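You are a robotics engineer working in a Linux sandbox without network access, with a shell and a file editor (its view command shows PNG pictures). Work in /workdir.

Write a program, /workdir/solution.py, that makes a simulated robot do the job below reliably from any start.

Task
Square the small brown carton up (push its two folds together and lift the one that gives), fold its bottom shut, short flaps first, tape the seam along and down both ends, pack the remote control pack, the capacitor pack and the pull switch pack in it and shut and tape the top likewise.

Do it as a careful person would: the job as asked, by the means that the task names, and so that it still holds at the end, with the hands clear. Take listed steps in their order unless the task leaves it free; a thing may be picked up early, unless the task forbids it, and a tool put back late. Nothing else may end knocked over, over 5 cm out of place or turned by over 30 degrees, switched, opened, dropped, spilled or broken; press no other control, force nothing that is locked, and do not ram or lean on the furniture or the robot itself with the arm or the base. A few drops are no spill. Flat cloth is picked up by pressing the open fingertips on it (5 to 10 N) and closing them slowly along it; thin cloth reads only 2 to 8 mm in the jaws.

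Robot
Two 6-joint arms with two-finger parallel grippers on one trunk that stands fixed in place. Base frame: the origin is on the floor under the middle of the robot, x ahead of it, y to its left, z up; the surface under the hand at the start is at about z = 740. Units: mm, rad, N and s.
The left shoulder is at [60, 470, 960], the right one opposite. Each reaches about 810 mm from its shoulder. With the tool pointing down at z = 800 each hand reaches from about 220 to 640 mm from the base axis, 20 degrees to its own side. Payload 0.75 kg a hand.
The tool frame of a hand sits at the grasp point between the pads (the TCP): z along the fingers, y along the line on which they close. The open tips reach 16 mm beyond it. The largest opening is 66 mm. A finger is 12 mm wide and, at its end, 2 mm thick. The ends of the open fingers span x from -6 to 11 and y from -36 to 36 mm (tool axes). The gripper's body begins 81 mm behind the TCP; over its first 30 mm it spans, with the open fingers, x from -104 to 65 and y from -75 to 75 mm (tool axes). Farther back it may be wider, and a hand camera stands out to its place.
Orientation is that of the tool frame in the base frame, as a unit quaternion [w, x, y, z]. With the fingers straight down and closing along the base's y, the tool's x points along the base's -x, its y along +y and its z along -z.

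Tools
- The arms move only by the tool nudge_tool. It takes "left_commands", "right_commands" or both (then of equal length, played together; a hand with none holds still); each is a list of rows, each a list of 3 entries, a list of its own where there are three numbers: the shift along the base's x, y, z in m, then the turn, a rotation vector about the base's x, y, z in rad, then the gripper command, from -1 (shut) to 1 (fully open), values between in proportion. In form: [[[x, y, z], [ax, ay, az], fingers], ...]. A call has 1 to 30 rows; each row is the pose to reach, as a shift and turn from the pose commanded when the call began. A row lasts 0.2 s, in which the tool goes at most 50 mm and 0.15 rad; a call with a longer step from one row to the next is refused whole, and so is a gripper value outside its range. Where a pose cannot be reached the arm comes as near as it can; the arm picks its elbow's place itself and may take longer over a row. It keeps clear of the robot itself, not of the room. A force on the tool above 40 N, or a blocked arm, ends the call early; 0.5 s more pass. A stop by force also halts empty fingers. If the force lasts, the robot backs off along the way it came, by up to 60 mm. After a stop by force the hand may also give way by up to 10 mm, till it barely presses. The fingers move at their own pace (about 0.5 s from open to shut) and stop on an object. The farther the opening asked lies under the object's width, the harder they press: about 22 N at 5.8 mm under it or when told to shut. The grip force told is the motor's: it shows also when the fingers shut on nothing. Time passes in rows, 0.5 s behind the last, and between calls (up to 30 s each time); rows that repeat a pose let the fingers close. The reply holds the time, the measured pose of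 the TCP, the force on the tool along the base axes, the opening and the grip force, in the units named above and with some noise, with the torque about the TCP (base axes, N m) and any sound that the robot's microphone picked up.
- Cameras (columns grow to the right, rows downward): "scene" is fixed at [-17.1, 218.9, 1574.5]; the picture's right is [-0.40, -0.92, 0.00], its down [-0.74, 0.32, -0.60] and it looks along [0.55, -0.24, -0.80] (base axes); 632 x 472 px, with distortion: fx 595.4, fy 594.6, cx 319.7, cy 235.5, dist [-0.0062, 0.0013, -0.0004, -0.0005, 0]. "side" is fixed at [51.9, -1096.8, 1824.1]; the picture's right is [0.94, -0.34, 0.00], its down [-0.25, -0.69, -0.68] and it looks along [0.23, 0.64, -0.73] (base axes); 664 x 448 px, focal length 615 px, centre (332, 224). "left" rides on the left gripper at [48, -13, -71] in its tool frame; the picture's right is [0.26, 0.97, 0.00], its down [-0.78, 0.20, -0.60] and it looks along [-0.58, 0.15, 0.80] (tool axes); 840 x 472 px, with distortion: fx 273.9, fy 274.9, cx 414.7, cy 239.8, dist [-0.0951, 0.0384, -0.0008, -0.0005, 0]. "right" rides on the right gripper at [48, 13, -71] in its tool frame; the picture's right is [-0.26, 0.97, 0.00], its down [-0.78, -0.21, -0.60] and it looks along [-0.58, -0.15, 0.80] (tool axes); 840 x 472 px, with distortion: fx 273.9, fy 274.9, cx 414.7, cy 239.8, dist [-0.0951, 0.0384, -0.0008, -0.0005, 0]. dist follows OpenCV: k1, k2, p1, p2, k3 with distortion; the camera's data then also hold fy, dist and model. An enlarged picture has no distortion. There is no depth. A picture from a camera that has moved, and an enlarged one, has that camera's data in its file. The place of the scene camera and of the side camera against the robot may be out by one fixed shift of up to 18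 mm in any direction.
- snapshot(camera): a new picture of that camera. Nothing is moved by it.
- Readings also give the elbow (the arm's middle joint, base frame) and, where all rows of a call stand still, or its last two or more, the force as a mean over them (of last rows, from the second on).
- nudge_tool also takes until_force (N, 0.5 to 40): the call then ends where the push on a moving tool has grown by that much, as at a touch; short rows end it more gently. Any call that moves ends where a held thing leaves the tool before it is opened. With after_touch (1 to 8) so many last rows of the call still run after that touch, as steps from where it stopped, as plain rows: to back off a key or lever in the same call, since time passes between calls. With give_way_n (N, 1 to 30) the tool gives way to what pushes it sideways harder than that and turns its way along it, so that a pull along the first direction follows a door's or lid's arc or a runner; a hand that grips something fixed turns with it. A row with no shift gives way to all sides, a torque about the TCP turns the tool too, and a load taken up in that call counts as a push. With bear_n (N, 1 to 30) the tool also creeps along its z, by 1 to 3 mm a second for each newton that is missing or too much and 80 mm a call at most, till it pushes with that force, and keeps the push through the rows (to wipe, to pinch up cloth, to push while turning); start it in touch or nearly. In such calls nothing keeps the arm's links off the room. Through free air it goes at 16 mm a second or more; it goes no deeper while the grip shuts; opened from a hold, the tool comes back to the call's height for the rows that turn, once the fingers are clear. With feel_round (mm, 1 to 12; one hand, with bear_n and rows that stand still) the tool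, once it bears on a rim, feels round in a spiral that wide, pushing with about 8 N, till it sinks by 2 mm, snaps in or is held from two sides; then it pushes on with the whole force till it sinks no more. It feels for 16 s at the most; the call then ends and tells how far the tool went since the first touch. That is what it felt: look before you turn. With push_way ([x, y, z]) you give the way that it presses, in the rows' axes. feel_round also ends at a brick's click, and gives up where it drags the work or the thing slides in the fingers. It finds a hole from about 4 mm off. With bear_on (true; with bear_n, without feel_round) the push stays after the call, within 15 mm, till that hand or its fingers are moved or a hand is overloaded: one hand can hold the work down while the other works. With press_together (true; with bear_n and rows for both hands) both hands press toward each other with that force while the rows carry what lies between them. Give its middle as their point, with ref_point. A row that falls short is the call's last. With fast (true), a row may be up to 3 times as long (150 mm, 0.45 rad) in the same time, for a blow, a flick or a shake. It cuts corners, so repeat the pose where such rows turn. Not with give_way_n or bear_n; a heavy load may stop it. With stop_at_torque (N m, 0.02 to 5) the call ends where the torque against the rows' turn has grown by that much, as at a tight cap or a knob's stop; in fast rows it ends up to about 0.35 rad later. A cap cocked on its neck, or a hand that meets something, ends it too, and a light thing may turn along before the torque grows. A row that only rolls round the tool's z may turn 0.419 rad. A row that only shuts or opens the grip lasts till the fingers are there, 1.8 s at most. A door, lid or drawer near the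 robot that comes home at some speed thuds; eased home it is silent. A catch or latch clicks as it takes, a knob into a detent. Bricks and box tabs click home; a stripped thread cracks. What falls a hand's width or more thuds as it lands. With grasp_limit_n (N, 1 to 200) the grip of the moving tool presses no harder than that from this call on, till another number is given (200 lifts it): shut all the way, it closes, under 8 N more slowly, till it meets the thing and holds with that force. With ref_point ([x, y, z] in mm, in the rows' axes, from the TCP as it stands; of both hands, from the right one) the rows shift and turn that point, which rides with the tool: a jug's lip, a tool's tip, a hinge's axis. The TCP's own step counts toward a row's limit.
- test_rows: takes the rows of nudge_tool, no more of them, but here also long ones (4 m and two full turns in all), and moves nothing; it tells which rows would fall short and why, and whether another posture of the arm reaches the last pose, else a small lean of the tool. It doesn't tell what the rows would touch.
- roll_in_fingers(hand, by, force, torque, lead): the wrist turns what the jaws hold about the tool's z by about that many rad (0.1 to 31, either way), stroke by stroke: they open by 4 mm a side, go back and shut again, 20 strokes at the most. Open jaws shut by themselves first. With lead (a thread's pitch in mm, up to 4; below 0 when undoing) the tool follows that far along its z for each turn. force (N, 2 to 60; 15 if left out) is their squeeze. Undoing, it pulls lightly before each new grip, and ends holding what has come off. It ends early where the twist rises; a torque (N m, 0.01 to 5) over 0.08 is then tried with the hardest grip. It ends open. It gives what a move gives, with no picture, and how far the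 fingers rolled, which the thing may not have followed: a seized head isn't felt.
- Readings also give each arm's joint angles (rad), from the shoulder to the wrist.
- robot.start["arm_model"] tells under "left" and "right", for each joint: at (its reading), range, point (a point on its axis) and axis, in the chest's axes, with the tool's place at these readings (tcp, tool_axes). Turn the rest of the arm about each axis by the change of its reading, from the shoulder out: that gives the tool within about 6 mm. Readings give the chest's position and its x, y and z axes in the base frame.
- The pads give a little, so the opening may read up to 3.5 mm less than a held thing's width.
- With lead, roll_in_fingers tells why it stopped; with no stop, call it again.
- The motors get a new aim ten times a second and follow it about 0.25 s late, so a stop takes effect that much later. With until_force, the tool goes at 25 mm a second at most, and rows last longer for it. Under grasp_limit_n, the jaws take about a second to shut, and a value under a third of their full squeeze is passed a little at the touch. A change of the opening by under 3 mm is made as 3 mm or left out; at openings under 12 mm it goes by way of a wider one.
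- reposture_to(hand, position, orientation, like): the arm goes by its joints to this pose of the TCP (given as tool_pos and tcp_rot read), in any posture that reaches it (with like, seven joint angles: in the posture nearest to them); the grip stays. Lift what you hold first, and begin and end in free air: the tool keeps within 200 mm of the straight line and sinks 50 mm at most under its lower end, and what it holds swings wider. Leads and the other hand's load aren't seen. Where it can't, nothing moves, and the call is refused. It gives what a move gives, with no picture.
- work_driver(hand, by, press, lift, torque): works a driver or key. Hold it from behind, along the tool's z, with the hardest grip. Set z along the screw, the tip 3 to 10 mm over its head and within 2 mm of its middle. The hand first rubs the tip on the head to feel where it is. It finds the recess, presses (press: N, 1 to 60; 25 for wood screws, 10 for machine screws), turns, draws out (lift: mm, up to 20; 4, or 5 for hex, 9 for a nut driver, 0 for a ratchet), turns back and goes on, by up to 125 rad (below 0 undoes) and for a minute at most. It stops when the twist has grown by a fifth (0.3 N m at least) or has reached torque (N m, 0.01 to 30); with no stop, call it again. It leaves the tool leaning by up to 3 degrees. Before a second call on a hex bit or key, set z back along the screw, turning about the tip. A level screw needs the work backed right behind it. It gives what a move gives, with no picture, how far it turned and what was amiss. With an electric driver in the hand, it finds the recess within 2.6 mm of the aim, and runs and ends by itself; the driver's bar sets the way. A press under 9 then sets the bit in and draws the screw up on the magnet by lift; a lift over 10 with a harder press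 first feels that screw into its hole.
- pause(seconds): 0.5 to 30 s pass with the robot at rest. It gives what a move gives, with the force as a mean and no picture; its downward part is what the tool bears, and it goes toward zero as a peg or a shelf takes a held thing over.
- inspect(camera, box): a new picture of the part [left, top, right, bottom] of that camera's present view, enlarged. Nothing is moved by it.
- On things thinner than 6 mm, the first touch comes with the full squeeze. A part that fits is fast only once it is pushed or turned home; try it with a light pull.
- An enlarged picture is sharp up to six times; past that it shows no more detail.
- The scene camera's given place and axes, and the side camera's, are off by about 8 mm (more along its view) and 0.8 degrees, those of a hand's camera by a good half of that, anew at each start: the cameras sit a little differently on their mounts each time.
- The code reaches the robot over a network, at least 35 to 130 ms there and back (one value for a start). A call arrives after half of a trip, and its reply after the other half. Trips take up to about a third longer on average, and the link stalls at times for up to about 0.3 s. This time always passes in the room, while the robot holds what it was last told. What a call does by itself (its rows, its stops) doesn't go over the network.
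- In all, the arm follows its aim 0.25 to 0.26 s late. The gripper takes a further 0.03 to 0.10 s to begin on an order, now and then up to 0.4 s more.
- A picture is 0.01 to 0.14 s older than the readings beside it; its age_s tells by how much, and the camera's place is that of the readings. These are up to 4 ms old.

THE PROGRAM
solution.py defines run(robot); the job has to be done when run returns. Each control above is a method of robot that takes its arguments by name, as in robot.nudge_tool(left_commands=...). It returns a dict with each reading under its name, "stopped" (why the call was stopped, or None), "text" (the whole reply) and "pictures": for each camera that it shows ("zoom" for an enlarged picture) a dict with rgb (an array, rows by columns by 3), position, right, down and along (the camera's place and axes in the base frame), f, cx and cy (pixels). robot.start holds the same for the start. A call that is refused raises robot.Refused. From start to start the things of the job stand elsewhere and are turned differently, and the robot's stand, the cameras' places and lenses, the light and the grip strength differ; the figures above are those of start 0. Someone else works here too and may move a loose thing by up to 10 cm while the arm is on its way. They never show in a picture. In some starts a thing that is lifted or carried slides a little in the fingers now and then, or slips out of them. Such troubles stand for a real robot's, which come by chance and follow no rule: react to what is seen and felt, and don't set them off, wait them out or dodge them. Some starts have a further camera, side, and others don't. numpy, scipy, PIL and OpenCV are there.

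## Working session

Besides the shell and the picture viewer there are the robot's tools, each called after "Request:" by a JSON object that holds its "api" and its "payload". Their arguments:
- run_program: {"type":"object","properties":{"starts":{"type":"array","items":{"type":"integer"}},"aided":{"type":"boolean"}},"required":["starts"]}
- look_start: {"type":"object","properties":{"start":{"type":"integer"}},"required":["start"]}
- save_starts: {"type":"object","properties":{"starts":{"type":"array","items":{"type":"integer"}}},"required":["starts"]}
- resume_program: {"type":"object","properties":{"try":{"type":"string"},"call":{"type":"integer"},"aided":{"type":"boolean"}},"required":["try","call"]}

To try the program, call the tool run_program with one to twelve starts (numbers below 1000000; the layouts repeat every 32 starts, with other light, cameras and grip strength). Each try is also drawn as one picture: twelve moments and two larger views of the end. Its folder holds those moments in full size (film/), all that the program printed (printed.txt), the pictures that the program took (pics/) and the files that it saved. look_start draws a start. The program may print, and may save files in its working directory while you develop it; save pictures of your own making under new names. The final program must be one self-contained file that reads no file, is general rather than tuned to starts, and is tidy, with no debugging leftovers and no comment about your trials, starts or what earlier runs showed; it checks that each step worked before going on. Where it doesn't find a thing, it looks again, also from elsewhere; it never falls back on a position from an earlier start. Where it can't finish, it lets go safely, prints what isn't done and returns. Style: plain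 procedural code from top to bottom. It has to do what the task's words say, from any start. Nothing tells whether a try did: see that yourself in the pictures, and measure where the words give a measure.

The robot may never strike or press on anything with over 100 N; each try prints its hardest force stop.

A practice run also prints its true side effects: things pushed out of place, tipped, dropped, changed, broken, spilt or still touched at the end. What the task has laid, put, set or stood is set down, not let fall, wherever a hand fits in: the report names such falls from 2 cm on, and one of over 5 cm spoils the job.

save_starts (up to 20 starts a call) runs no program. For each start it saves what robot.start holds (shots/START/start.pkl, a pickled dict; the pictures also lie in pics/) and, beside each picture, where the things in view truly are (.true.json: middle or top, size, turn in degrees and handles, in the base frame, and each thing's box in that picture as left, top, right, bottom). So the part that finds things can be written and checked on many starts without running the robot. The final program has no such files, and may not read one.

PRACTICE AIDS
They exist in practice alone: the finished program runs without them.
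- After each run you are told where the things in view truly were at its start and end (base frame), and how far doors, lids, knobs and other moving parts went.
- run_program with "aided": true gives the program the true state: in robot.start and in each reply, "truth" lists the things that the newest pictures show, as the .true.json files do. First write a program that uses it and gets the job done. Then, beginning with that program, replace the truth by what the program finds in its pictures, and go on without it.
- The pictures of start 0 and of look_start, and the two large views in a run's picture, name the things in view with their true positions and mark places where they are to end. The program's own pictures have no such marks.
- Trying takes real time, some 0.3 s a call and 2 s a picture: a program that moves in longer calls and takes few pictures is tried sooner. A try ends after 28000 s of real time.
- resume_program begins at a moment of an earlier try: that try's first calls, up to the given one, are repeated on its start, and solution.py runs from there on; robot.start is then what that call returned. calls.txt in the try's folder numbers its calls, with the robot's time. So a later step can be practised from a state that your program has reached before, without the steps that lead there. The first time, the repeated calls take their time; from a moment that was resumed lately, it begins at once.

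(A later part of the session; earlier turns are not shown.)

```bash
cd /workdir; cat src/p4_tape.py
```

```text
# ---------------------------------------------------------------- the tape gun

ROLLER = V(139.5, -47.5, 0)    # in the gun's axes
GUN_WEIGHT = 3.4
STAND = blocks(((-26, 0, 735), 0, (200, 600, 98)))
HELD_GUN = blocks(((-90, -16.5, 0), 0, (63, 10, 15)), *[((35, 9, 0), by, (53.8, 7.1, 24)) for by in range(0, 180, 15)])


def gun_in_hand(swung, grasp):
    """The gun's middle and axes in the tool's axes, hanging by that angle from a grasp point on its handle."""
    axes = np.array([[cosd(swung), 0, sind(swung)], [0, -1, 0], [sind(swung), 0, -cosd(swung)]]).T
    return -axes @ grasp, axes


def carry_gun(middle, axes):
    STATE['gun'] = middle, axes
    ARM['left'].update(push_at=middle + axes @ ROLLER, load=GUN_WEIGHT, load_at=middle + axes @ V(25, 0, -5))


def gun_pose(roller, way, forward_by):
    """The left hand's pose with the roller at a point, the nose down and the handle leaning along `way`."""
    middle, axes = STATE['gun']
    nose, axle = -Z * cosd(forward_by) - way * sind(forward_by), np.cross(Z, way)
    gun = np.column_stack([nose, np.cross(axle, nose), axle])
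    R = gun @ axes.T
    return roller - gun @ ROLLER - R @ middle, R


def gun_grasp(place, up=0):
    nose = heading(place[2])
    side = np.cross(Z, nose)
    return V(*place[:2], TABLE + 23 + up) - nose * 43 - side * 16.5, frame(-Z, -side)


def held_gun_outline(view, shape):
    """The handle's and the roll's outline, and the near rim of the roll's face."""
    block, local, _ = outline(view, shape, 10)
    rim = [[heading(a + by) * r + (125, 25.5, 24) for by, r in ((-5, 54), (5, 54), (0, 53))] for a in range(120, 225, 10)]
    return np.r_[block, [0] * len(rim)], np.vstack([local, rim]), np.arange(len(block) + len(rim)) < len(block)


def see_gun_in_hand():
    """Finds how the gun hangs in the left hand: how far swung, where gripped, how twisted and pried."""
    def hanging(x):
        middle, axes = gun_in_hand(x[0], V(x[1], -17, x[2]))
        askew = rotvec(axes @ np.radians([x[3], 0, x[4]]))
        return askew @ middle, askew @ axes

    def model(x, view):
        middle, axes = hanging(x)
        return moved(HELD_GUN, arm['R'] @ axes, O, arm['p'] + arm['R'] @ middle)

    def fit(guess):
        return refine([view], model, V(*guess, 0), V(3, 6, 6, 4, 1.5), V(1, -1, 0), (24, 12, 6, 3), held_gun_outline)
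    arm, view = ARM['left'], dict(snapshot('left'), hidden=False)
    guesses = (48, -52, -13, -1), (48, -40, -10, -1), (48, -62, -15, -1), (41, -50, 10, -1), (48, -50, -12, -8)
    x, met, _ = max(map(fit, guesses), key=lambda result: result[1])
    if met < .3 or x[2] > 3:
        raise RuntimeError('the tape gun does not hang in the hand as it should')
    carry_gun(*hanging(x))


def take_gun():
    """Takes the gun by its handle, lightly at first, so that it swings nose down against the hand."""
    for attempt in range(4):
        place = find_thing(GUN, STATE['things'][GUN], 130)
        if place[3]:
            STATE['gun_astray'] = True
            break
        swing('left', *gun_grasp(place, 150), .6)
        go('left', gun_grasp(place, 70))
        settle('left')
        seen = fit_thing(GUN, [snapshot('left')], place, 20, 0)
        if seen is None or norm(seen - place) > 8:
            shift('left', Z * 150)
            continue
        go('left', gun_grasp(seen), step=12)
        settle('left')
        set_grip('left', -1, 2, grasp_limit_n=13)
        if not 12 < ARM['left']['opening'] < 29:
            set_grip('left', .6)
            shift('left', Z * 200)
            continue
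        STATE.setdefault('gun_home', seen)
        STATE['gun'] = gun_in_hand(0, V(-42, -16.5, -7))
        shift('left', Z * 135, step=12)
        set_grip('left', -1, 3, grasp_limit_n=200)
        shift('left', Z * 100, step=20)
        see_gun_in_hand()
        go('left', gun_pose(V(400, 330, 900), Y, 0), by_joints=True)
        return
    raise RuntimeError('the tape gun could not be taken')


def put_gun_back():
    """Sets the gun's nose on the table where it lay and lowers the handle about it."""
    def handle(angle, up=0):
        return nose_tip + Z * up + turn(np.cross(Z, nose), angle) @ (Z * 21 - nose * 195), R
    place = STATE['gun_home']
    nose, R = heading(place[2]), gun_grasp(place)[1]
    nose_tip = gun_grasp(place, -22)[0] + nose * 190
    arm, beside = ARM['left'], gun_pose(V(400, 330, 930), Y, 0)
    roller = arm['aim_p'] + arm['aim_R'] @ arm['push_at']
    if roller[1] < 290:
        clear = STATE['carton']['middle'][2] + 145
        go('left', (*drawn_in('left', arm['aim_p'] + Z * max(0, clear - roller[2]), arm['aim_R']), None, O), step=15)
        go('left', gun_pose(V(370, 280, max(clear, 930)), Y, 0), by_joints=True)
    go('left', (*beside, None, O), by_joints=True)
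    go('left', handle(45, 60), by_joints=True)
    go('left', handle(45, 10), step=12)
    ARM['left'].update(push_at=O, load=1.5)
    go('left', handle(45), handle(39), handle(29), step=8, grasp_limit_n=13)
    ARM['left'].update(load=0)
    go('left', handle(20), handle(10), handle(0), step=8, dwell=1)
    set_grip('left', .5, 2, grasp_limit_n=200)
    del STATE['gun']
    STATE['things'][GUN] = place.copy()
    shift('left', Z * 150)


def gun_is_home():
    """Whether the gun lies where it belongs; one that has slipped from the hand is sought."""
    if STATE.get('gun_astray'):
        place, home = find_thing(GUN, STATE['things'][GUN], 220), STATE['gun_home']
        STATE['gun_astray'] = place[3] or norm(place[:2] - home[:2]) > 35 or abs(wrap(place[2] - home[2])) > 18
    return not STATE.get('gun_astray')


def handle_end(place, behind, roll, by, aside=0, raised=0, up=0):
    """A grasp across the handle, `behind` the gun's middle, with the handle raised about the nose by an angle.

    The hand leans `by` toward the nose and `aside` across it.
    """
    nose, length = heading(place[2]), behind + 150
    point = V(*place[:2], TABLE + 21 + up) + nose * 150 + np.cross(Z, nose) * 16.5 * (2 * place[3] - 1)
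    point = point + length * (Z * sind(raised) - nose * cosd(raised)) - Z * 17 * sind(raised)
    return point, turn(nose, aside) @ lean(nose, by, roll)


def slide_gun(place):
    """Slides the gun out into the open under a fingertip."""
    way = np.r_[np.clip((320, 340) - place[:2], -80, 80), 0]
    R = lean(X, np.interp(place[0], (350, 600), (0, 25)))
    p = V(*place[:2], TABLE + 55 + 4 * place[3]) + heading(place[2]) * 20 - R @ TIP
    swing('left', *drawn_in('left', p + Z * 150, R), -1)
    go('left', (p + Z * 15,))
    settle('left')
    expect()
    go('left', (p,), (p, None, None, -Z * 10), step=5, dwell=1)
    go('left', (p + way, None, None, unit(way) * 4 - Z * 10), step=10, dwell=1)
    shift('left', Z * 150)


def fetch_gun(carton):
    """Raises a gun that lies amiss by its handle's end, lightly gripped so that it hangs, and lays it down at home.

    It goes down with its nose trailing, for the roller would run off sideways under a push.
    """
    def within_reach(p, R):
        return reachable('left', p, R, inverse('left', p, R, False))

    def merit(grasp):
        p, R = handle_end(place, *grasp)
        if not (within_reach(p, R) and within_reach(*handle_end(home, grasp[0], grasp[1] + 180 * place[3], 0))):
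            return -np.inf
        room = min(clearance(hand_points(p - R[:, 2] * back, R, .3), others) for back in (0, 40, 80))
        return min(room, 14) - (abs(grasp[0] - 100) + abs(grasp[2]) + 2 * abs(grasp[3])) / 12

    def raising(by, up=0):
        return drawn_in('left', *handle_end(place, behind, roll, by / 3, 0, by, up))

    def trailing(by, up=4):
        beyond, up = home + np.r_[heading(home[2]) * 1.3 * by, 0], up + 9 * place[3]
        return drawn_in('left', *handle_end(beyond, behind + by / 2, roll + 180 * place[3], .65 * by, 0, by, up))
    place, home = STATE['things'][GUN], STATE['gun_home']
    others = obstacles(GUN) + [carton['shape'], STAND]
    grasp = behind, roll, _, _ = max(grid((85, 100, 115), (0, 180), (-30, -15, 0, 15), (-28, -14, 0, 14, 28)), key=merit)
    if merit(grasp) < 2:
        slide_gun(place)
        return
    p, R = handle_end(place, *grasp)
    swing('left', *drawn_in('left', p + Z * 170 - R[:, 2] * 70, R), .3)
    go('left', (p - R[:, 2] * 60,))
    settle('left')
    go('left', (p,), step=12)
    settle('left')
    set_grip('left', -1, 2, grasp_limit_n=13)
    expect()
    if not 12 < ARM['left']['opening'] < 34:
        raise RuntimeError('the fingers missed the tape gun')
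    ARM['left'].update(load=GUN_WEIGHT / 2, load_at=O)
    go('left', (p + Z * 25,), *map(raising, range(15, 76, 15)), step=15, by_joints=True)
    ARM['left'].update(load=GUN_WEIGHT)
    go('left', raising(75, 60), step=15, grasp_limit_n=200)
    go('left', trailing(70, 30), step=20, by_joints=True)
    ARM['left'].update(load=GUN_WEIGHT / 4)
    STATE['things'][GUN] = home.copy()
    go('left', *map(trailing, range(70, -1, -10)), step=12, dwell=1, by_joints=True)
    ARM['left'].update(load=0)
    set_grip('left', .3, 2)
    shift('left', Z * 150)


def pressing_pose(carton, along, across, up, press=0, forward=0, turned=38, by=25):
    """The open right hand over the carton's top."""
    R = lean(rz(turned) @ carton['along'], by, 180)
    tip = carton['middle'] + carton['along'] * along + carton['across'] * across + Z * (57 + up)
    return tip - R @ TIP, R, 1, carton['along'] * forward - Z * press


def roller_pose(seam, along, up, forward_by, push=0, press=0):
    """The left hand's waypoint with the roller at a place in the carton's axes, set right by what was found amiss."""
    point = seam['middle'] + rz(seam['yaw']) @ (V(along, 0, up) + seam['amiss'])
    return (*gun_pose(point, seam['along'], forward_by), None, seam['along'] * push - Z * press)


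def roller_place(seam):
    return (ARM['left']['p'] + ARM['left']['R'] @ ARM['left']['push_at'] - seam['middle']) @ rz(seam['yaw'])


def roll(seam, *stations, step=8, dwell=0):
    go('left', *[roller_pose(seam, *station) for station in stations], step=step, dwell=dwell)


def tape_near_end(seam, held):
    """Rolls the tape up the near end. It rips where it is laid; if it doesn't, the roller tries a little aside."""
    def against(*stations, step=8):
        both(*[(roller_pose(seam, along, up, 0, push), holding_pose(held, 0, 20, max(0, push - 1.5)))
               for along, up, push in stations], step=step, dwell=1)
    amiss, aside = seam['amiss'], seam['amiss'][1]
    roll(seam, (-145, 4, 0), step=20)
    settle('left')
    for push, more in ((6, 0), (7, 8), (7, -8), (9, 0)):
        STATE['heard'], amiss[:2] = '', (0, aside + more)
        against((-140, 4, 0), (-128, 4, 0), (-126, 4, 5))
        amiss[0] = np.clip(roller_place(seam)[0] + 126, -10, 12)
        against((-126, 4, push), (-126, 28, push), (-126, 50, push), step=6)
        if 'rip' in STATE['heard']:
            against((-126, 70, 5), (-125, 82, 3))
            amiss[0] = 0
            return
        against((-142, 45, 0), (-142, 4, 0), step=12)
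    raise RuntimeError('the tape did not stick')


def tape_along(seam, held):
    """Rolls the tape along the seam; the right hand makes way and then presses down behind the roller."""
    roll(seam, (-108, 80, 3, 1), (-104, 68, 4, 1, 5), (-85, 66, 4, 2, 7))
    go('right', holding_pose(held, 25), pressing_pose(seam, 80, -120, 90, turned=25, by=42), step=15)
    roll(seam, (-40, 66, 12, 2, 6), (0, 66, 15, 2, 6), (40, 66, 20, 2, 6), (75, 66, 30, 2, 6))
    go('right', pressing_pose(seam, 60, -140, 90, turned=25, by=42), pressing_pose(seam, -70, -120, 60, by=30),
       *[pressing_pose(seam, -80, -20, up, press) for up, press in ((25, 0), (0, 0), (0, 20))], step=20)


def tape_far_end(seam):
    """Rolls on till the roller drops over the edge, then down the far end, and tips the blade onto the tape.

    The gun lies nearly level for it, so that the wall does not pry it out of the fingers.
    """
    def against(up, forward_by, push, press=0, step=4):
        seam['amiss'][0] = roller_place(seam)[0] - 125
        both((roller_pose(seam, 125, up, forward_by, -push, press), pressing_pose(seam, -80, -20, 0, 20, .8 * push)),
             step=step, dwell=1)
    level = 81 if seam['kind'][1] else 86
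    roll(seam, (84, 66, 55, 2, 6), (90, 64, level, 1, 3.5), dwell=1)
    top = roller_place(seam)[2]
    for along in range(104, 141, 6):
        roll(seam, (along, top, level, 0, 3), step=4, dwell=1)
        if roller_place(seam)[2] < top - 6:
            break
    roll(seam, (roller_place(seam)[0] + 5, 42, level, 0, 2), step=4, dwell=1)
    for up, push in ((38, 3), (30, 4.5), (20, 5), (10, 5)):
        against(up, level, push, 1.5)
        seam['amiss'][1] -= 1
    STATE['heard'] = ''
    for forward_by in (55, 44, 38, 32, 26):
        if 'snap' not in STATE['heard']:
            against(16, forward_by, 5, step=8)


def run_tape(carton, held, aside):
    """Rolls the tape up the near end, along the seam and down the far end, and cuts it there.

    `held` is the carton as it stood when the right hand took over its flaps.
    """
    seam = dict(carton, amiss=V(0, aside, 0))
    way = gun_pose(V(295, 200, carton['middle'][2] + 100), heading(55), 0), roller_pose(seam, -130, 100, 3)
    go('left', *[drawn_in('left', *pose[:2]) for pose in (*way, roller_pose(seam, -150, 65, 3))])
    see_gun_in_hand()
    tape_near_end(seam, held)
    tape_along(seam, held)
    tape_far_end(seam)
    roll(seam, (165, 30, 30), (175, 80, 30), step=15)
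    go('right', pressing_pose(carton, -80, -20, 0), pressing_pose(carton, -80, -20, 25), step=12)
    withdraw(60, 50)


def is_taped(carton):
    """Whether the flaps are shut and the tape runs along the seam and down both ends."""
    if carton['flaps'].min() < 70:
        return False
    c, t = carton['middle'], carton['along']
    views = [look_from(h, V(*(c + SIDE[h] * (t * 250 + carton['across'] * 80))[:2], 1070).clip(230 * X - 999 * Y),
                       c + SIDE[h] * t * 80, Z) for h in HANDS]
    seam = taped_points(sum(views, []), carton, c + Z * 54 + np.linspace(-100, 100, 11)[:, None] * t)
    ends = [taped_points(view, carton, c + SIDE[h] * t * 113.5 + V(40, 30, 22)[:, None] * Z)
            for h, view in zip(HANDS, views) if view]
    return len(ends) == 2 and seam.sum() >= 9 and np.all(ends)


# ---------------------------------------------------------------- packing

# For each pack: its place in the carton (along, across) and how hard it may be gripped.
PACKING = {'remote control pack': (25, -32, 14), 'capacitor pack': (60, 33, 11), 'pull switch pack': (-37, 33, 11)}


def pack_grasp(name, place, h, by, outward, skew, off):
    """A grasp across a pack, `off` from its middle, the hand leaning `by` along it and `outward` across it."""
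    toward = heading(place[2] % 180)
    askew = rz(SIDE[h] * skew) @ toward
    R = turn(askew, -outward) @ lean(-SIDE[h] * askew, by)
    height = max(size_of(name, place)[2] - 24, 9 + 33 * sind(outward) * cosd(by))
    return V(*place[:2], TABLE + height) + SIDE[h] * toward * off - R @ TIP, R


def pack_release(name, carton, h, off):
    along, across, _ = PACKING[name]
    t = -SIDE[h] * carton['along']
    R = turn(carton['along'], 12 * np.sign(across)) @ lean(t, 22)
    return carton['middle'] + t * (along - off - 6) + carton['across'] * across + Z * .75 * (PACKS[name][2] - 38), R


def best_grasp(name, carton):
    """The merit and the figures of the grasp on a pack that is best within reach and clear of all else."""
    others, options = obstacles(name) + [carton['shape']], []
    offs = {'remote control pack': (10, 22, 34), 'capacitor pack': (12,), 'pull switch pack': (-20,)}[name]
    for h in HANDS if name == 'remote control pack' else ('right',):
        for by, outward, skew, off in grid((22, 30, 37), (0, 7, 13), (0, 12), offs):
            p, R = pack_grasp(name, STATE['things'][name], h, by, outward, skew, off)
            reach = max(wrist_reach(h, *pose) for pose in ((p, R), (p + Z * 60, R), pack_release(name, carton, h, off)))
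            options.append((12 - max(0, reach - 572) / 2 - (by + 2 * outward + skew + off - offs[0] - 22) / 10,
                            h, by, outward, skew, off))
    best = (-np.inf,)
    for merit, *grasp in sorted(options, reverse=True):
        if merit > best[0]:
            p, R = pack_grasp(name, STATE['things'][name], *grasp)
            room = min(clearance(hand_points(p + d, R), others) for d in (O, Z * 30, Z * 60, R @ Z * -35, R @ Z * -80))
            best = max(best, (merit - max(0, 12 - room), *grasp))
    return best


def packing_place(name, carton):
    """Where the carton, its long flaps spread, leaves most room to take a pack; where it stands, if that will do."""
    def merit(place):
        spread = carton_at(*place, 90, (-77, 0, -77, 0), *carton['kind'])
        return best_grasp(name, spread)[0] - 2 * (not is_at(carton, place)) - norm(place[:2] - (335, 10)) / 60
    xs = [max(x, STATE['edge'] + 70) for x in (300, 330)]
    return max([*grid(xs, np.arange(-50, 71, 30), [90]), V(*carton['fit'][:2], 90)], key=merit)


def is_packed(name, carton):
    """Whether a pack is in the carton. One that is neither there nor known on the table is sought."""
    if name in STATE['things']:
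        return False
    for aside in (-60, -130):
        views = look_from('right', V(carton['middle'][0], carton['middle'][1] + aside, 1120), carton['middle'], Z + Y)
        if any(shows_pack(view, carton, name) for view in views):
            return True
    place = find_thing(name, V(*STATE['last_held'][:2], 90, 0), 170)
    if np.all(np.abs((V(*place[:2], 0) - carton['middle']) @ rz(carton['yaw']))[:2] < (LONG / 2, WIDE / 2)):
        del STATE['things'][name]
    return name not in STATE['things']


def pack(name, carton):
    """Takes a pack from the table and sets it into the carton."""
    _, h, *grasp = best_grasp(name, carton)
    place = STATE['things'][name]
    p, R = pack_grasp(name, place, h, *grasp)
    above = drawn_in(h, p + Z * 170 - R[:, 2] * 70, R)
    swing(h, *above, 1)
    go(h, (p - R[:, 2] * 80,))
    settle(h)
    seen = fit_thing(name, [snapshot(h)], place, 20, 30, (0, 1))
    if seen is None or norm(seen - place) > 14:
        go(h, above)
        park(h)
        find_thing(name, place, 130)
        return
    STATE['things'][name], width = seen, size_of(name, seen)[1]
    p, R = pack_grasp(name, seen, h, *grasp)
    go(h, (p - R[:, 2] * 45, R))
    settle(h)
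    for back in (12, 0):
        go(h, (p - R[:, 2] * back,), step=12)
        if ARM[h]['force'][2] > 10:
            raise RuntimeError('the fingers came down on the ' + name)
    settle(h)
    set_grip(h, -1, 2, grasp_limit_n=PACKING[name][2])
    if abs(ARM[h]['opening'] - width) > 8:
        raise RuntimeError('the fingers missed the ' + name)
    del STATE['things'][name]
    STATE['pack'] = h, p, R, width
    q, Q = pack_release(name, carton, h, grasp[3])
    shift(h, Z * 60, step=12)
    go(h, drawn_in(h, V(p[0] - 30, p[1] + SIDE[h] * 10, 965), R), drawn_in(h, q + Z * 185, Q), (q + Z * 70,), step=22)
    settle(h)
    expect(carton)
    go(h, (q,), step=10)
    let_go_of_pack()
    go(h, (q + Z * 70,), drawn_in(h, q + Z * 165, Q), step=20)


def let_go_of_pack():
    h, _, _, width = STATE.pop('pack')
    STATE['last_held'] = ARM[h]['p']
    set_grip(h, (width + 7) / 33 - 1, 2)
```

```bash
cd /workdir; cat src/p1_base.py
```

```text
"""Erects a small carton, tapes its bottom, packs three packs in it and tapes its top.

Units are mm, N and degrees (joint angles in rad), in the robot's base frame.
"""
import cv2
import numpy as np
from scipy.optimize import least_squares
from scipy.spatial.transform import Rotation

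# ---------------------------------------------------------------- geometry


def V(*a):
    return np.array(a, float)


O, X, Y, Z = V(0, 0, 0), V(1, 0, 0), V(0, 1, 0), V(0, 0, 1)
TABLE = 740.0
norm = np.linalg.norm


def unit(v):
    return np.asarray(v, float) / norm(v)


def sind(d):
    return np.sin(np.radians(d))


def cosd(d):
    return np.cos(np.radians(d))


def wrap(d, period=360):
    return (d + period / 2) % period - period / 2


def rotvec(v):
    return cv2.Rodrigues(np.asarray(v, float))[0]


def logrot(R):
    return Rotation.from_matrix(R).as_rotvec()


def turn(axis, d):
    return rotvec(unit(axis) * np.radians(d))


def ry(d):
    c, s = cosd(d), sind(d)
    return np.array([[c, 0, s], [0, 1, 0], [-s, 0, c]])


def rz(d):
    c, s = cosd(d), sind(d)
    return np.array([[c, -s, 0], [s, c, 0], [0, 0, 1]])


def heading(d):
    return V(cosd(d), sind(d), 0)


def frame(z, y):
    """Tool axes with the fingers along z, closing as nearly along y as they can."""
    z = unit(z)
    y = unit(y - z * (y @ z))
    return np.column_stack([np.cross(y, z), y, z])


def lean(d, by, roll=0):
    """Tool axes that point down, leaning `by` toward the level direction d, jaws across d."""
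    return frame(unit(d) * sind(by) - Z * cosd(by), np.cross(Z, d)) @ rz(roll)


def grid(*axes):
    return np.stack(np.meshgrid(*axes, indexing='ij'), -1).reshape(-1, len(axes)).astype(float)


# ---------------------------------------------------------------- arm model

HANDS = ('left', 'right')
SIDE = {'left': 1, 'right': -1}
SHOULDER = {'left': V(60, 470, 960), 'right': V(60, -470, 960)}
MIRROR = {'left': V(-1, 1, 1, -1, 1, -1), 'right': V(1, 1, 1, 1, 1, 1)}
UPPER_ARM, ELBOW_BEND, FOREARM, HAND = 305.9, 0.196, 300.0, 199.7
JOINT_MIN = V(-3.054, -1.815, 0.035, -3.054, -1.832, -3.054)
JOINT_MAX = V(3.054, 1.221, 3.106, 3.054, 2.199, 3.054)
STIFFNESS = V(80, 280, 270, 70, 140, 10) * 1000          # N mm / rad
FRICTION = V(.0024, .0117, .0096, .0038, .0043, .0034)   # rad by which a joint trails
REACH = 598                                              # shoulder to wrist
TIP = V(0, 0, 16)


def forward(h, a):
    """TCP, tool axes, Jacobian and the joints' places for six joint angles."""
    a = np.degrees(a)
    R1 = rz(a[0])
    shoulder = SHOULDER[h]
    elbow = shoulder + R1 @ ry(a[1] + np.degrees(ELBOW_BEND))[:, 2] * UPPER_ARM
    R3 = R1 @ ry(a[1] + a[2])
    wrist = elbow + R3[:, 2] * FOREARM
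    R4 = R3 @ rz(a[3])
    R = R4 @ ry(a[4]) @ rz(a[5])
    p = wrist + R[:, 2] * HAND
    axes = np.array([Z, R1[:, 1], R1[:, 1], R3[:, 2], R4[:, 1], R[:, 2]])
    joints = np.array([shoulder, shoulder, elbow, wrist, wrist, wrist])
    return p, R, np.vstack([np.cross(axes, p - joints).T, axes.T]), joints


def tool(h, a):
    return forward(h, a)[:2]


def wrist_reach(h, p, R):
    return norm(p - R[:, 2] * HAND - SHOULDER[h])


def drawn_in(h, p, R):
    """The pose, brought toward the shoulder on the level as far as it takes to be within easy reach."""
    d = p - R[:, 2] * HAND - SHOULDER[h]
    return p - unit(d * (1, 1, 0)) * max(0, norm(d[:2]) - np.sqrt((REACH - 18) ** 2 - d[2] ** 2)), R


def inverse(h, p, R, flipped):
    """Joint angles for a pose, with the wrist bent one way or, flipped, the other."""
    d = p - R[:, 2] * HAND - SHOULDER[h]
    elbow = np.arccos(np.clip((d @ d - UPPER_ARM ** 2 - FOREARM ** 2) / (2 * UPPER_ARM * FOREARM), -1, 1))
    rise = np.arctan2(np.hypot(d[0], d[1]), d[2])
    rise -= np.arctan2(FOREARM * np.sin(elbow), UPPER_ARM + FOREARM * np.cos(elbow))
    a1, a2, a3 = np.arctan2(d[1], d[0]), rise - ELBOW_BEND, elbow + ELBOW_BEND
    M = (rz(np.degrees(a1)) @ ry(np.degrees(a2 + a3))).T @ R
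    s = -1 if flipped else 1
    return V(a1, a2, a3, np.arctan2(s * M[1, 2], s * M[0, 2]), s * np.arccos(np.clip(M[2, 2], -1, 1)),
             np.arctan2(s * M[2, 1], -s * M[2, 0]))


def inverse_near(h, p, R, near):
    """The joint angles for a pose that follow on from `near` without a jump."""
    both = [inverse(h, p, R, flipped) for flipped in (False, True)]
    for a in both:
        a[[3, 5]] = near[[3, 5]] + wrap(a[[3, 5]] - near[[3, 5]], 2 * np.pi)
    return min(both, key=lambda a: np.abs(a - near).sum())


def reachable(h, p, R, a):
    return wrist_reach(h, p, R) < REACH and np.all(a > JOINT_MIN) and np.all(a < JOINT_MAX)


def sag(h, a):
    """How far the arm's own weight turns each joint from its command."""
    p, _, J, joints = forward(h, a)

    def moment(d):
        return np.cross(d, -Z * 1e-6) @ J[3:]
    return (moment(joints[2] - joints[0]) * V(0, 23, 0, 0, 0, 0)
            + moment(joints[3] - joints).diagonal() * V(0, 30.4, 28, 0, 0, 0)
            + moment(p - joints[3]) * V(0, 13.6, 12.5, 38, 18.3, 0))


# ---------------------------------------------------------------- motion
# A waypoint is (TCP, tool axes, grip, push); None, or a short tuple, keeps what there is.
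# The push is a force on the world, made by commanding the soft joints that much too far.

STATE = {}
ARM = {h: {} for h in HANDS}


def call(name, **arguments):
    """One robot call; keeps its readings and what was heard."""
    reply = getattr(STATE['robot'], name)(**arguments)
    if 'left_tool_pos' in reply:
        take_readings(reply)
    STATE['heard'] += ' '.join(line for line in reply['text'].split('\n') if line.startswith('heard'))
    return reply


def take_readings(reply):
    for h, arm in ARM.items():
        w, x, y, z = reply[h + '_tcp_rot']
        told = V(*reply[h + '_joint angles'])[[0, 1, 3, 4, 5, 6]] * MIRROR[h]
        finer = inverse_near(h, V(*reply[h + '_tool_pos']), Rotation.from_quat([x, y, z, w]).as_matrix(), told)
        arm['read'] = finer if np.abs(finer - told).max() < .004 else told
        arm['p'], arm['R'] = tool(h, arm['read'] + arm['offset'])
        arm['opening'], arm['force'] = reply[h + '_opening'], V(*reply[h + '_force'])


def begin(robot):
    STATE.clear()
    STATE.update(robot=robot, heard='')
    for arm in ARM.values():
        arm.clear()
        arm.update(offset=np.zeros(6), holds=[], grip=1.0, push_at=O, load=0.0, load_at=O)
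    take_readings(robot.start)
    for h in HANDS:
        hold_still(h)


def set_aim(h, a, **more):
    ARM[h].update(aim=a, **more)
    ARM[h]['aim_p'], ARM[h]['aim_R'] = tool(h, a)


def reposture(h, a, trail):
    arm = ARM[h]
    command = a - arm['offset'] - sag(h, a) + trail + lead(h, a, O)
    p, R = tool(h, command)
    x, y, z, w = Rotation.from_matrix(R).as_quat()
    reply = call('reposture_to', hand=h, position=p.tolist(), orientation=[float(v) for v in (w, x, y, z)],
                 like=np.insert(command * MIRROR[h], 2, 0).tolist())
    set_aim(h, a, command=(p, R), trail=trail, trim=np.zeros(6), push=O)
    return reply


def hold_still(h):
    """Makes the place where the arm is its aim, with no push."""
    reposture(h, ARM[h]['read'] + ARM[h]['offset'], np.zeros(6))


def lead(h, a, push):
    """The joint offsets that give this push and bear the load in the hand."""
    arm = ARM[h]
    _, R, J, _ = forward(h, a)
    pairs = (push, arm['push_at']), (Z * arm['load'], arm['load_at'])
    return sum(J.T @ np.r_[f, np.cross(R @ r, f)] for f, r in pairs) / STIFFNESS


def command_rows(h, rows):
    """nudge_tool rows for rows of (joint angles, grip, push), and the arm's state behind them."""
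    arm = ARM[h]
    p0, R0 = last_p, last_R = arm['command']
    before, trail = arm['aim'] + lead(h, arm['aim'], arm['push']), arm['trail']
    out = []
    for a, grip, push in rows:
        led = a + lead(h, a, push)
        trail, before = np.clip(trail + 4 * (led - before), -FRICTION, FRICTION), led
        p, R = tool(h, led - arm['offset'] - sag(h, a) + trail + arm['trim'])
        step, spin = p - last_p, logrot(R @ last_R.T)
        last_p = last_p + step * min(1, 49.5 / (norm(step) + 1e-9))
        last_R = rotvec(spin * min(1, .148 / (norm(spin) + 1e-9))) @ last_R
        out.append([((last_p - p0) / 1000).tolist(), logrot(last_R @ R0.T).tolist(), float(grip)])
    return out, dict(a=a, command=(last_p, last_R), trail=trail, grip=grip, push=push)


def play(rows, **options):
    for i in range(0, len(next(iter(rows.values()))), 30):
        made = {h: command_rows(h, rows[h][i:i + 30]) for h in rows}
        reply = call('nudge_tool', **{h + '_commands': made[h][0] for h in rows}, **options)
        for h in rows:
            set_aim(h, **made[h][1])
        if reply['stopped']:
            for h in HANDS:
                hold_still(h)
            raise RuntimeError('an arm was stopped: ' + str(reply['stopped']))


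def plan_rows(ways, step, spin, by_joints):
    """Rows of (joint angles, grip, push) that take the hands through their waypoints together."""
    now = {h: (ARM[h]['aim_p'], ARM[h]['aim_R'], ARM[h]['grip'], ARM[h]['push']) for h in ways}
    angles = {h: ARM[h]['aim'] for h in ways}
    rows = {h: [] for h in ways}
    for goals in zip(*ways.values()):
        goal = {h: tuple(old if new is None else new for old, new in zip(now[h], tuple(g) + (None,) * 3))
                for h, g in zip(ways, goals)}
        tracks, count = {}, 1
        for h in ways:
            (p0, R0), (p1, R1) = now[h][:2], goal[h][:2]
            track = [angles[h]]
            end = inverse(h, p1, R1, angles[h][4] < 0)
            for u in np.linspace(0, 1, 13)[1:]:
                if by_joints:
                    a = angles[h] + (end - angles[h]) * u
                    p, R = (p1, R1) if u == 1 else tool(h, a)
                else:
                    p, R = p0 + (p1 - p0) * u, rotvec(logrot(R1 @ R0.T) * u) @ R0
                    a = inverse_near(h, p, R, track[-1])
                if not reachable(h, p, R, a):
                    raise RuntimeError('the %s arm cannot reach %s' % (h, np.round(p)))
                pa, Ra = tool(h, track[-1])
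                need = max(norm(p - pa) / step, norm(logrot(R @ Ra.T)) / spin, np.abs(a - track[-1]).max() / .16)
                count = max(count, int(np.ceil(12 * need - 1e-3)))
                track.append(a)
            tracks[h] = np.array(track)
        for h in ways:
            for u in np.arange(1, count + 1) / count:
                angles[h] = V(*[np.interp(u * 12, range(13), column) for column in tracks[h].T])
                rows[h].append((angles[h], goal[h][2], now[h][3] + (goal[h][3] - now[h][3]) * u))
        now = goal
    return rows


def move(left=None, right=None, step=30, spin=.11, dwell=0, by_joints=False, **options):
    """Takes one hand or both through lists of waypoints, at `step` mm a row at the most."""
    ways = {h: way for h, way in zip(HANDS, (left, right)) if way}
    rows = plan_rows(ways, step, spin, by_joints)
    play({h: r + r[-1:] * dwell for h, r in rows.items()}, **options)


def go(h, *waypoints, **options):
    move(**{h: list(waypoints)}, **options)


def both(*pairs, **options):
    move([pair[0] for pair in pairs], [pair[1] for pair in pairs], **options)


def shift(h, d, **options):
    go(h, (ARM[h]['aim_p'] + d, None, None, O), **options)


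def set_grip(h, grip, dwell=1, **options):
    go(h, (None, None, grip), dwell=dwell, **options)


def swing(h, p, R, grip=None, flipped=False):
    """Goes to a pose in free air by the joints, whatever posture the arm is in."""
    arm = ARM[h]
    a = inverse(h, p, R, flipped)
    if not reachable(h, p, R, a):
        raise RuntimeError('the %s arm cannot reach %s' % (h, np.round(p)))
    if grip is not None and grip != arm['grip']:
        set_grip(h, grip, 0)
    reply = reposture(h, a, np.clip(4 * (a - arm['aim']), -FRICTION, FRICTION))
    if reply['stopped'] or np.abs(arm['read'] + arm['offset'] - a).max() > .1:
        hold_still(h)
        raise RuntimeError('the %s arm did not get to %s' % (h, np.round(p)))


def settle(*hands):
    """Corrects what the arms, in free air, are short of their aims."""
    hands = [h for h in hands if norm(ARM[h]['p'] - ARM[h]['aim_p']) > 1.5]
    for h in hands:
        arm = ARM[h]
        error = arm['aim'] - arm['offset'] - arm['read']
        taken_up = np.sign(error) * FRICTION * np.where(error * arm['trail'] > 0, 1, .7)
        arm['trail'] = np.where(np.abs(error) > .002, taken_up, arm['trail'])
        arm['trim'] = arm['trim'] + error * .7
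    if hands:
        play({h: [(ARM[h]['aim'], ARM[h]['grip'], ARM[h]['push'])] for h in hands})


def wait(seconds):
    call('pause', seconds=seconds)
```

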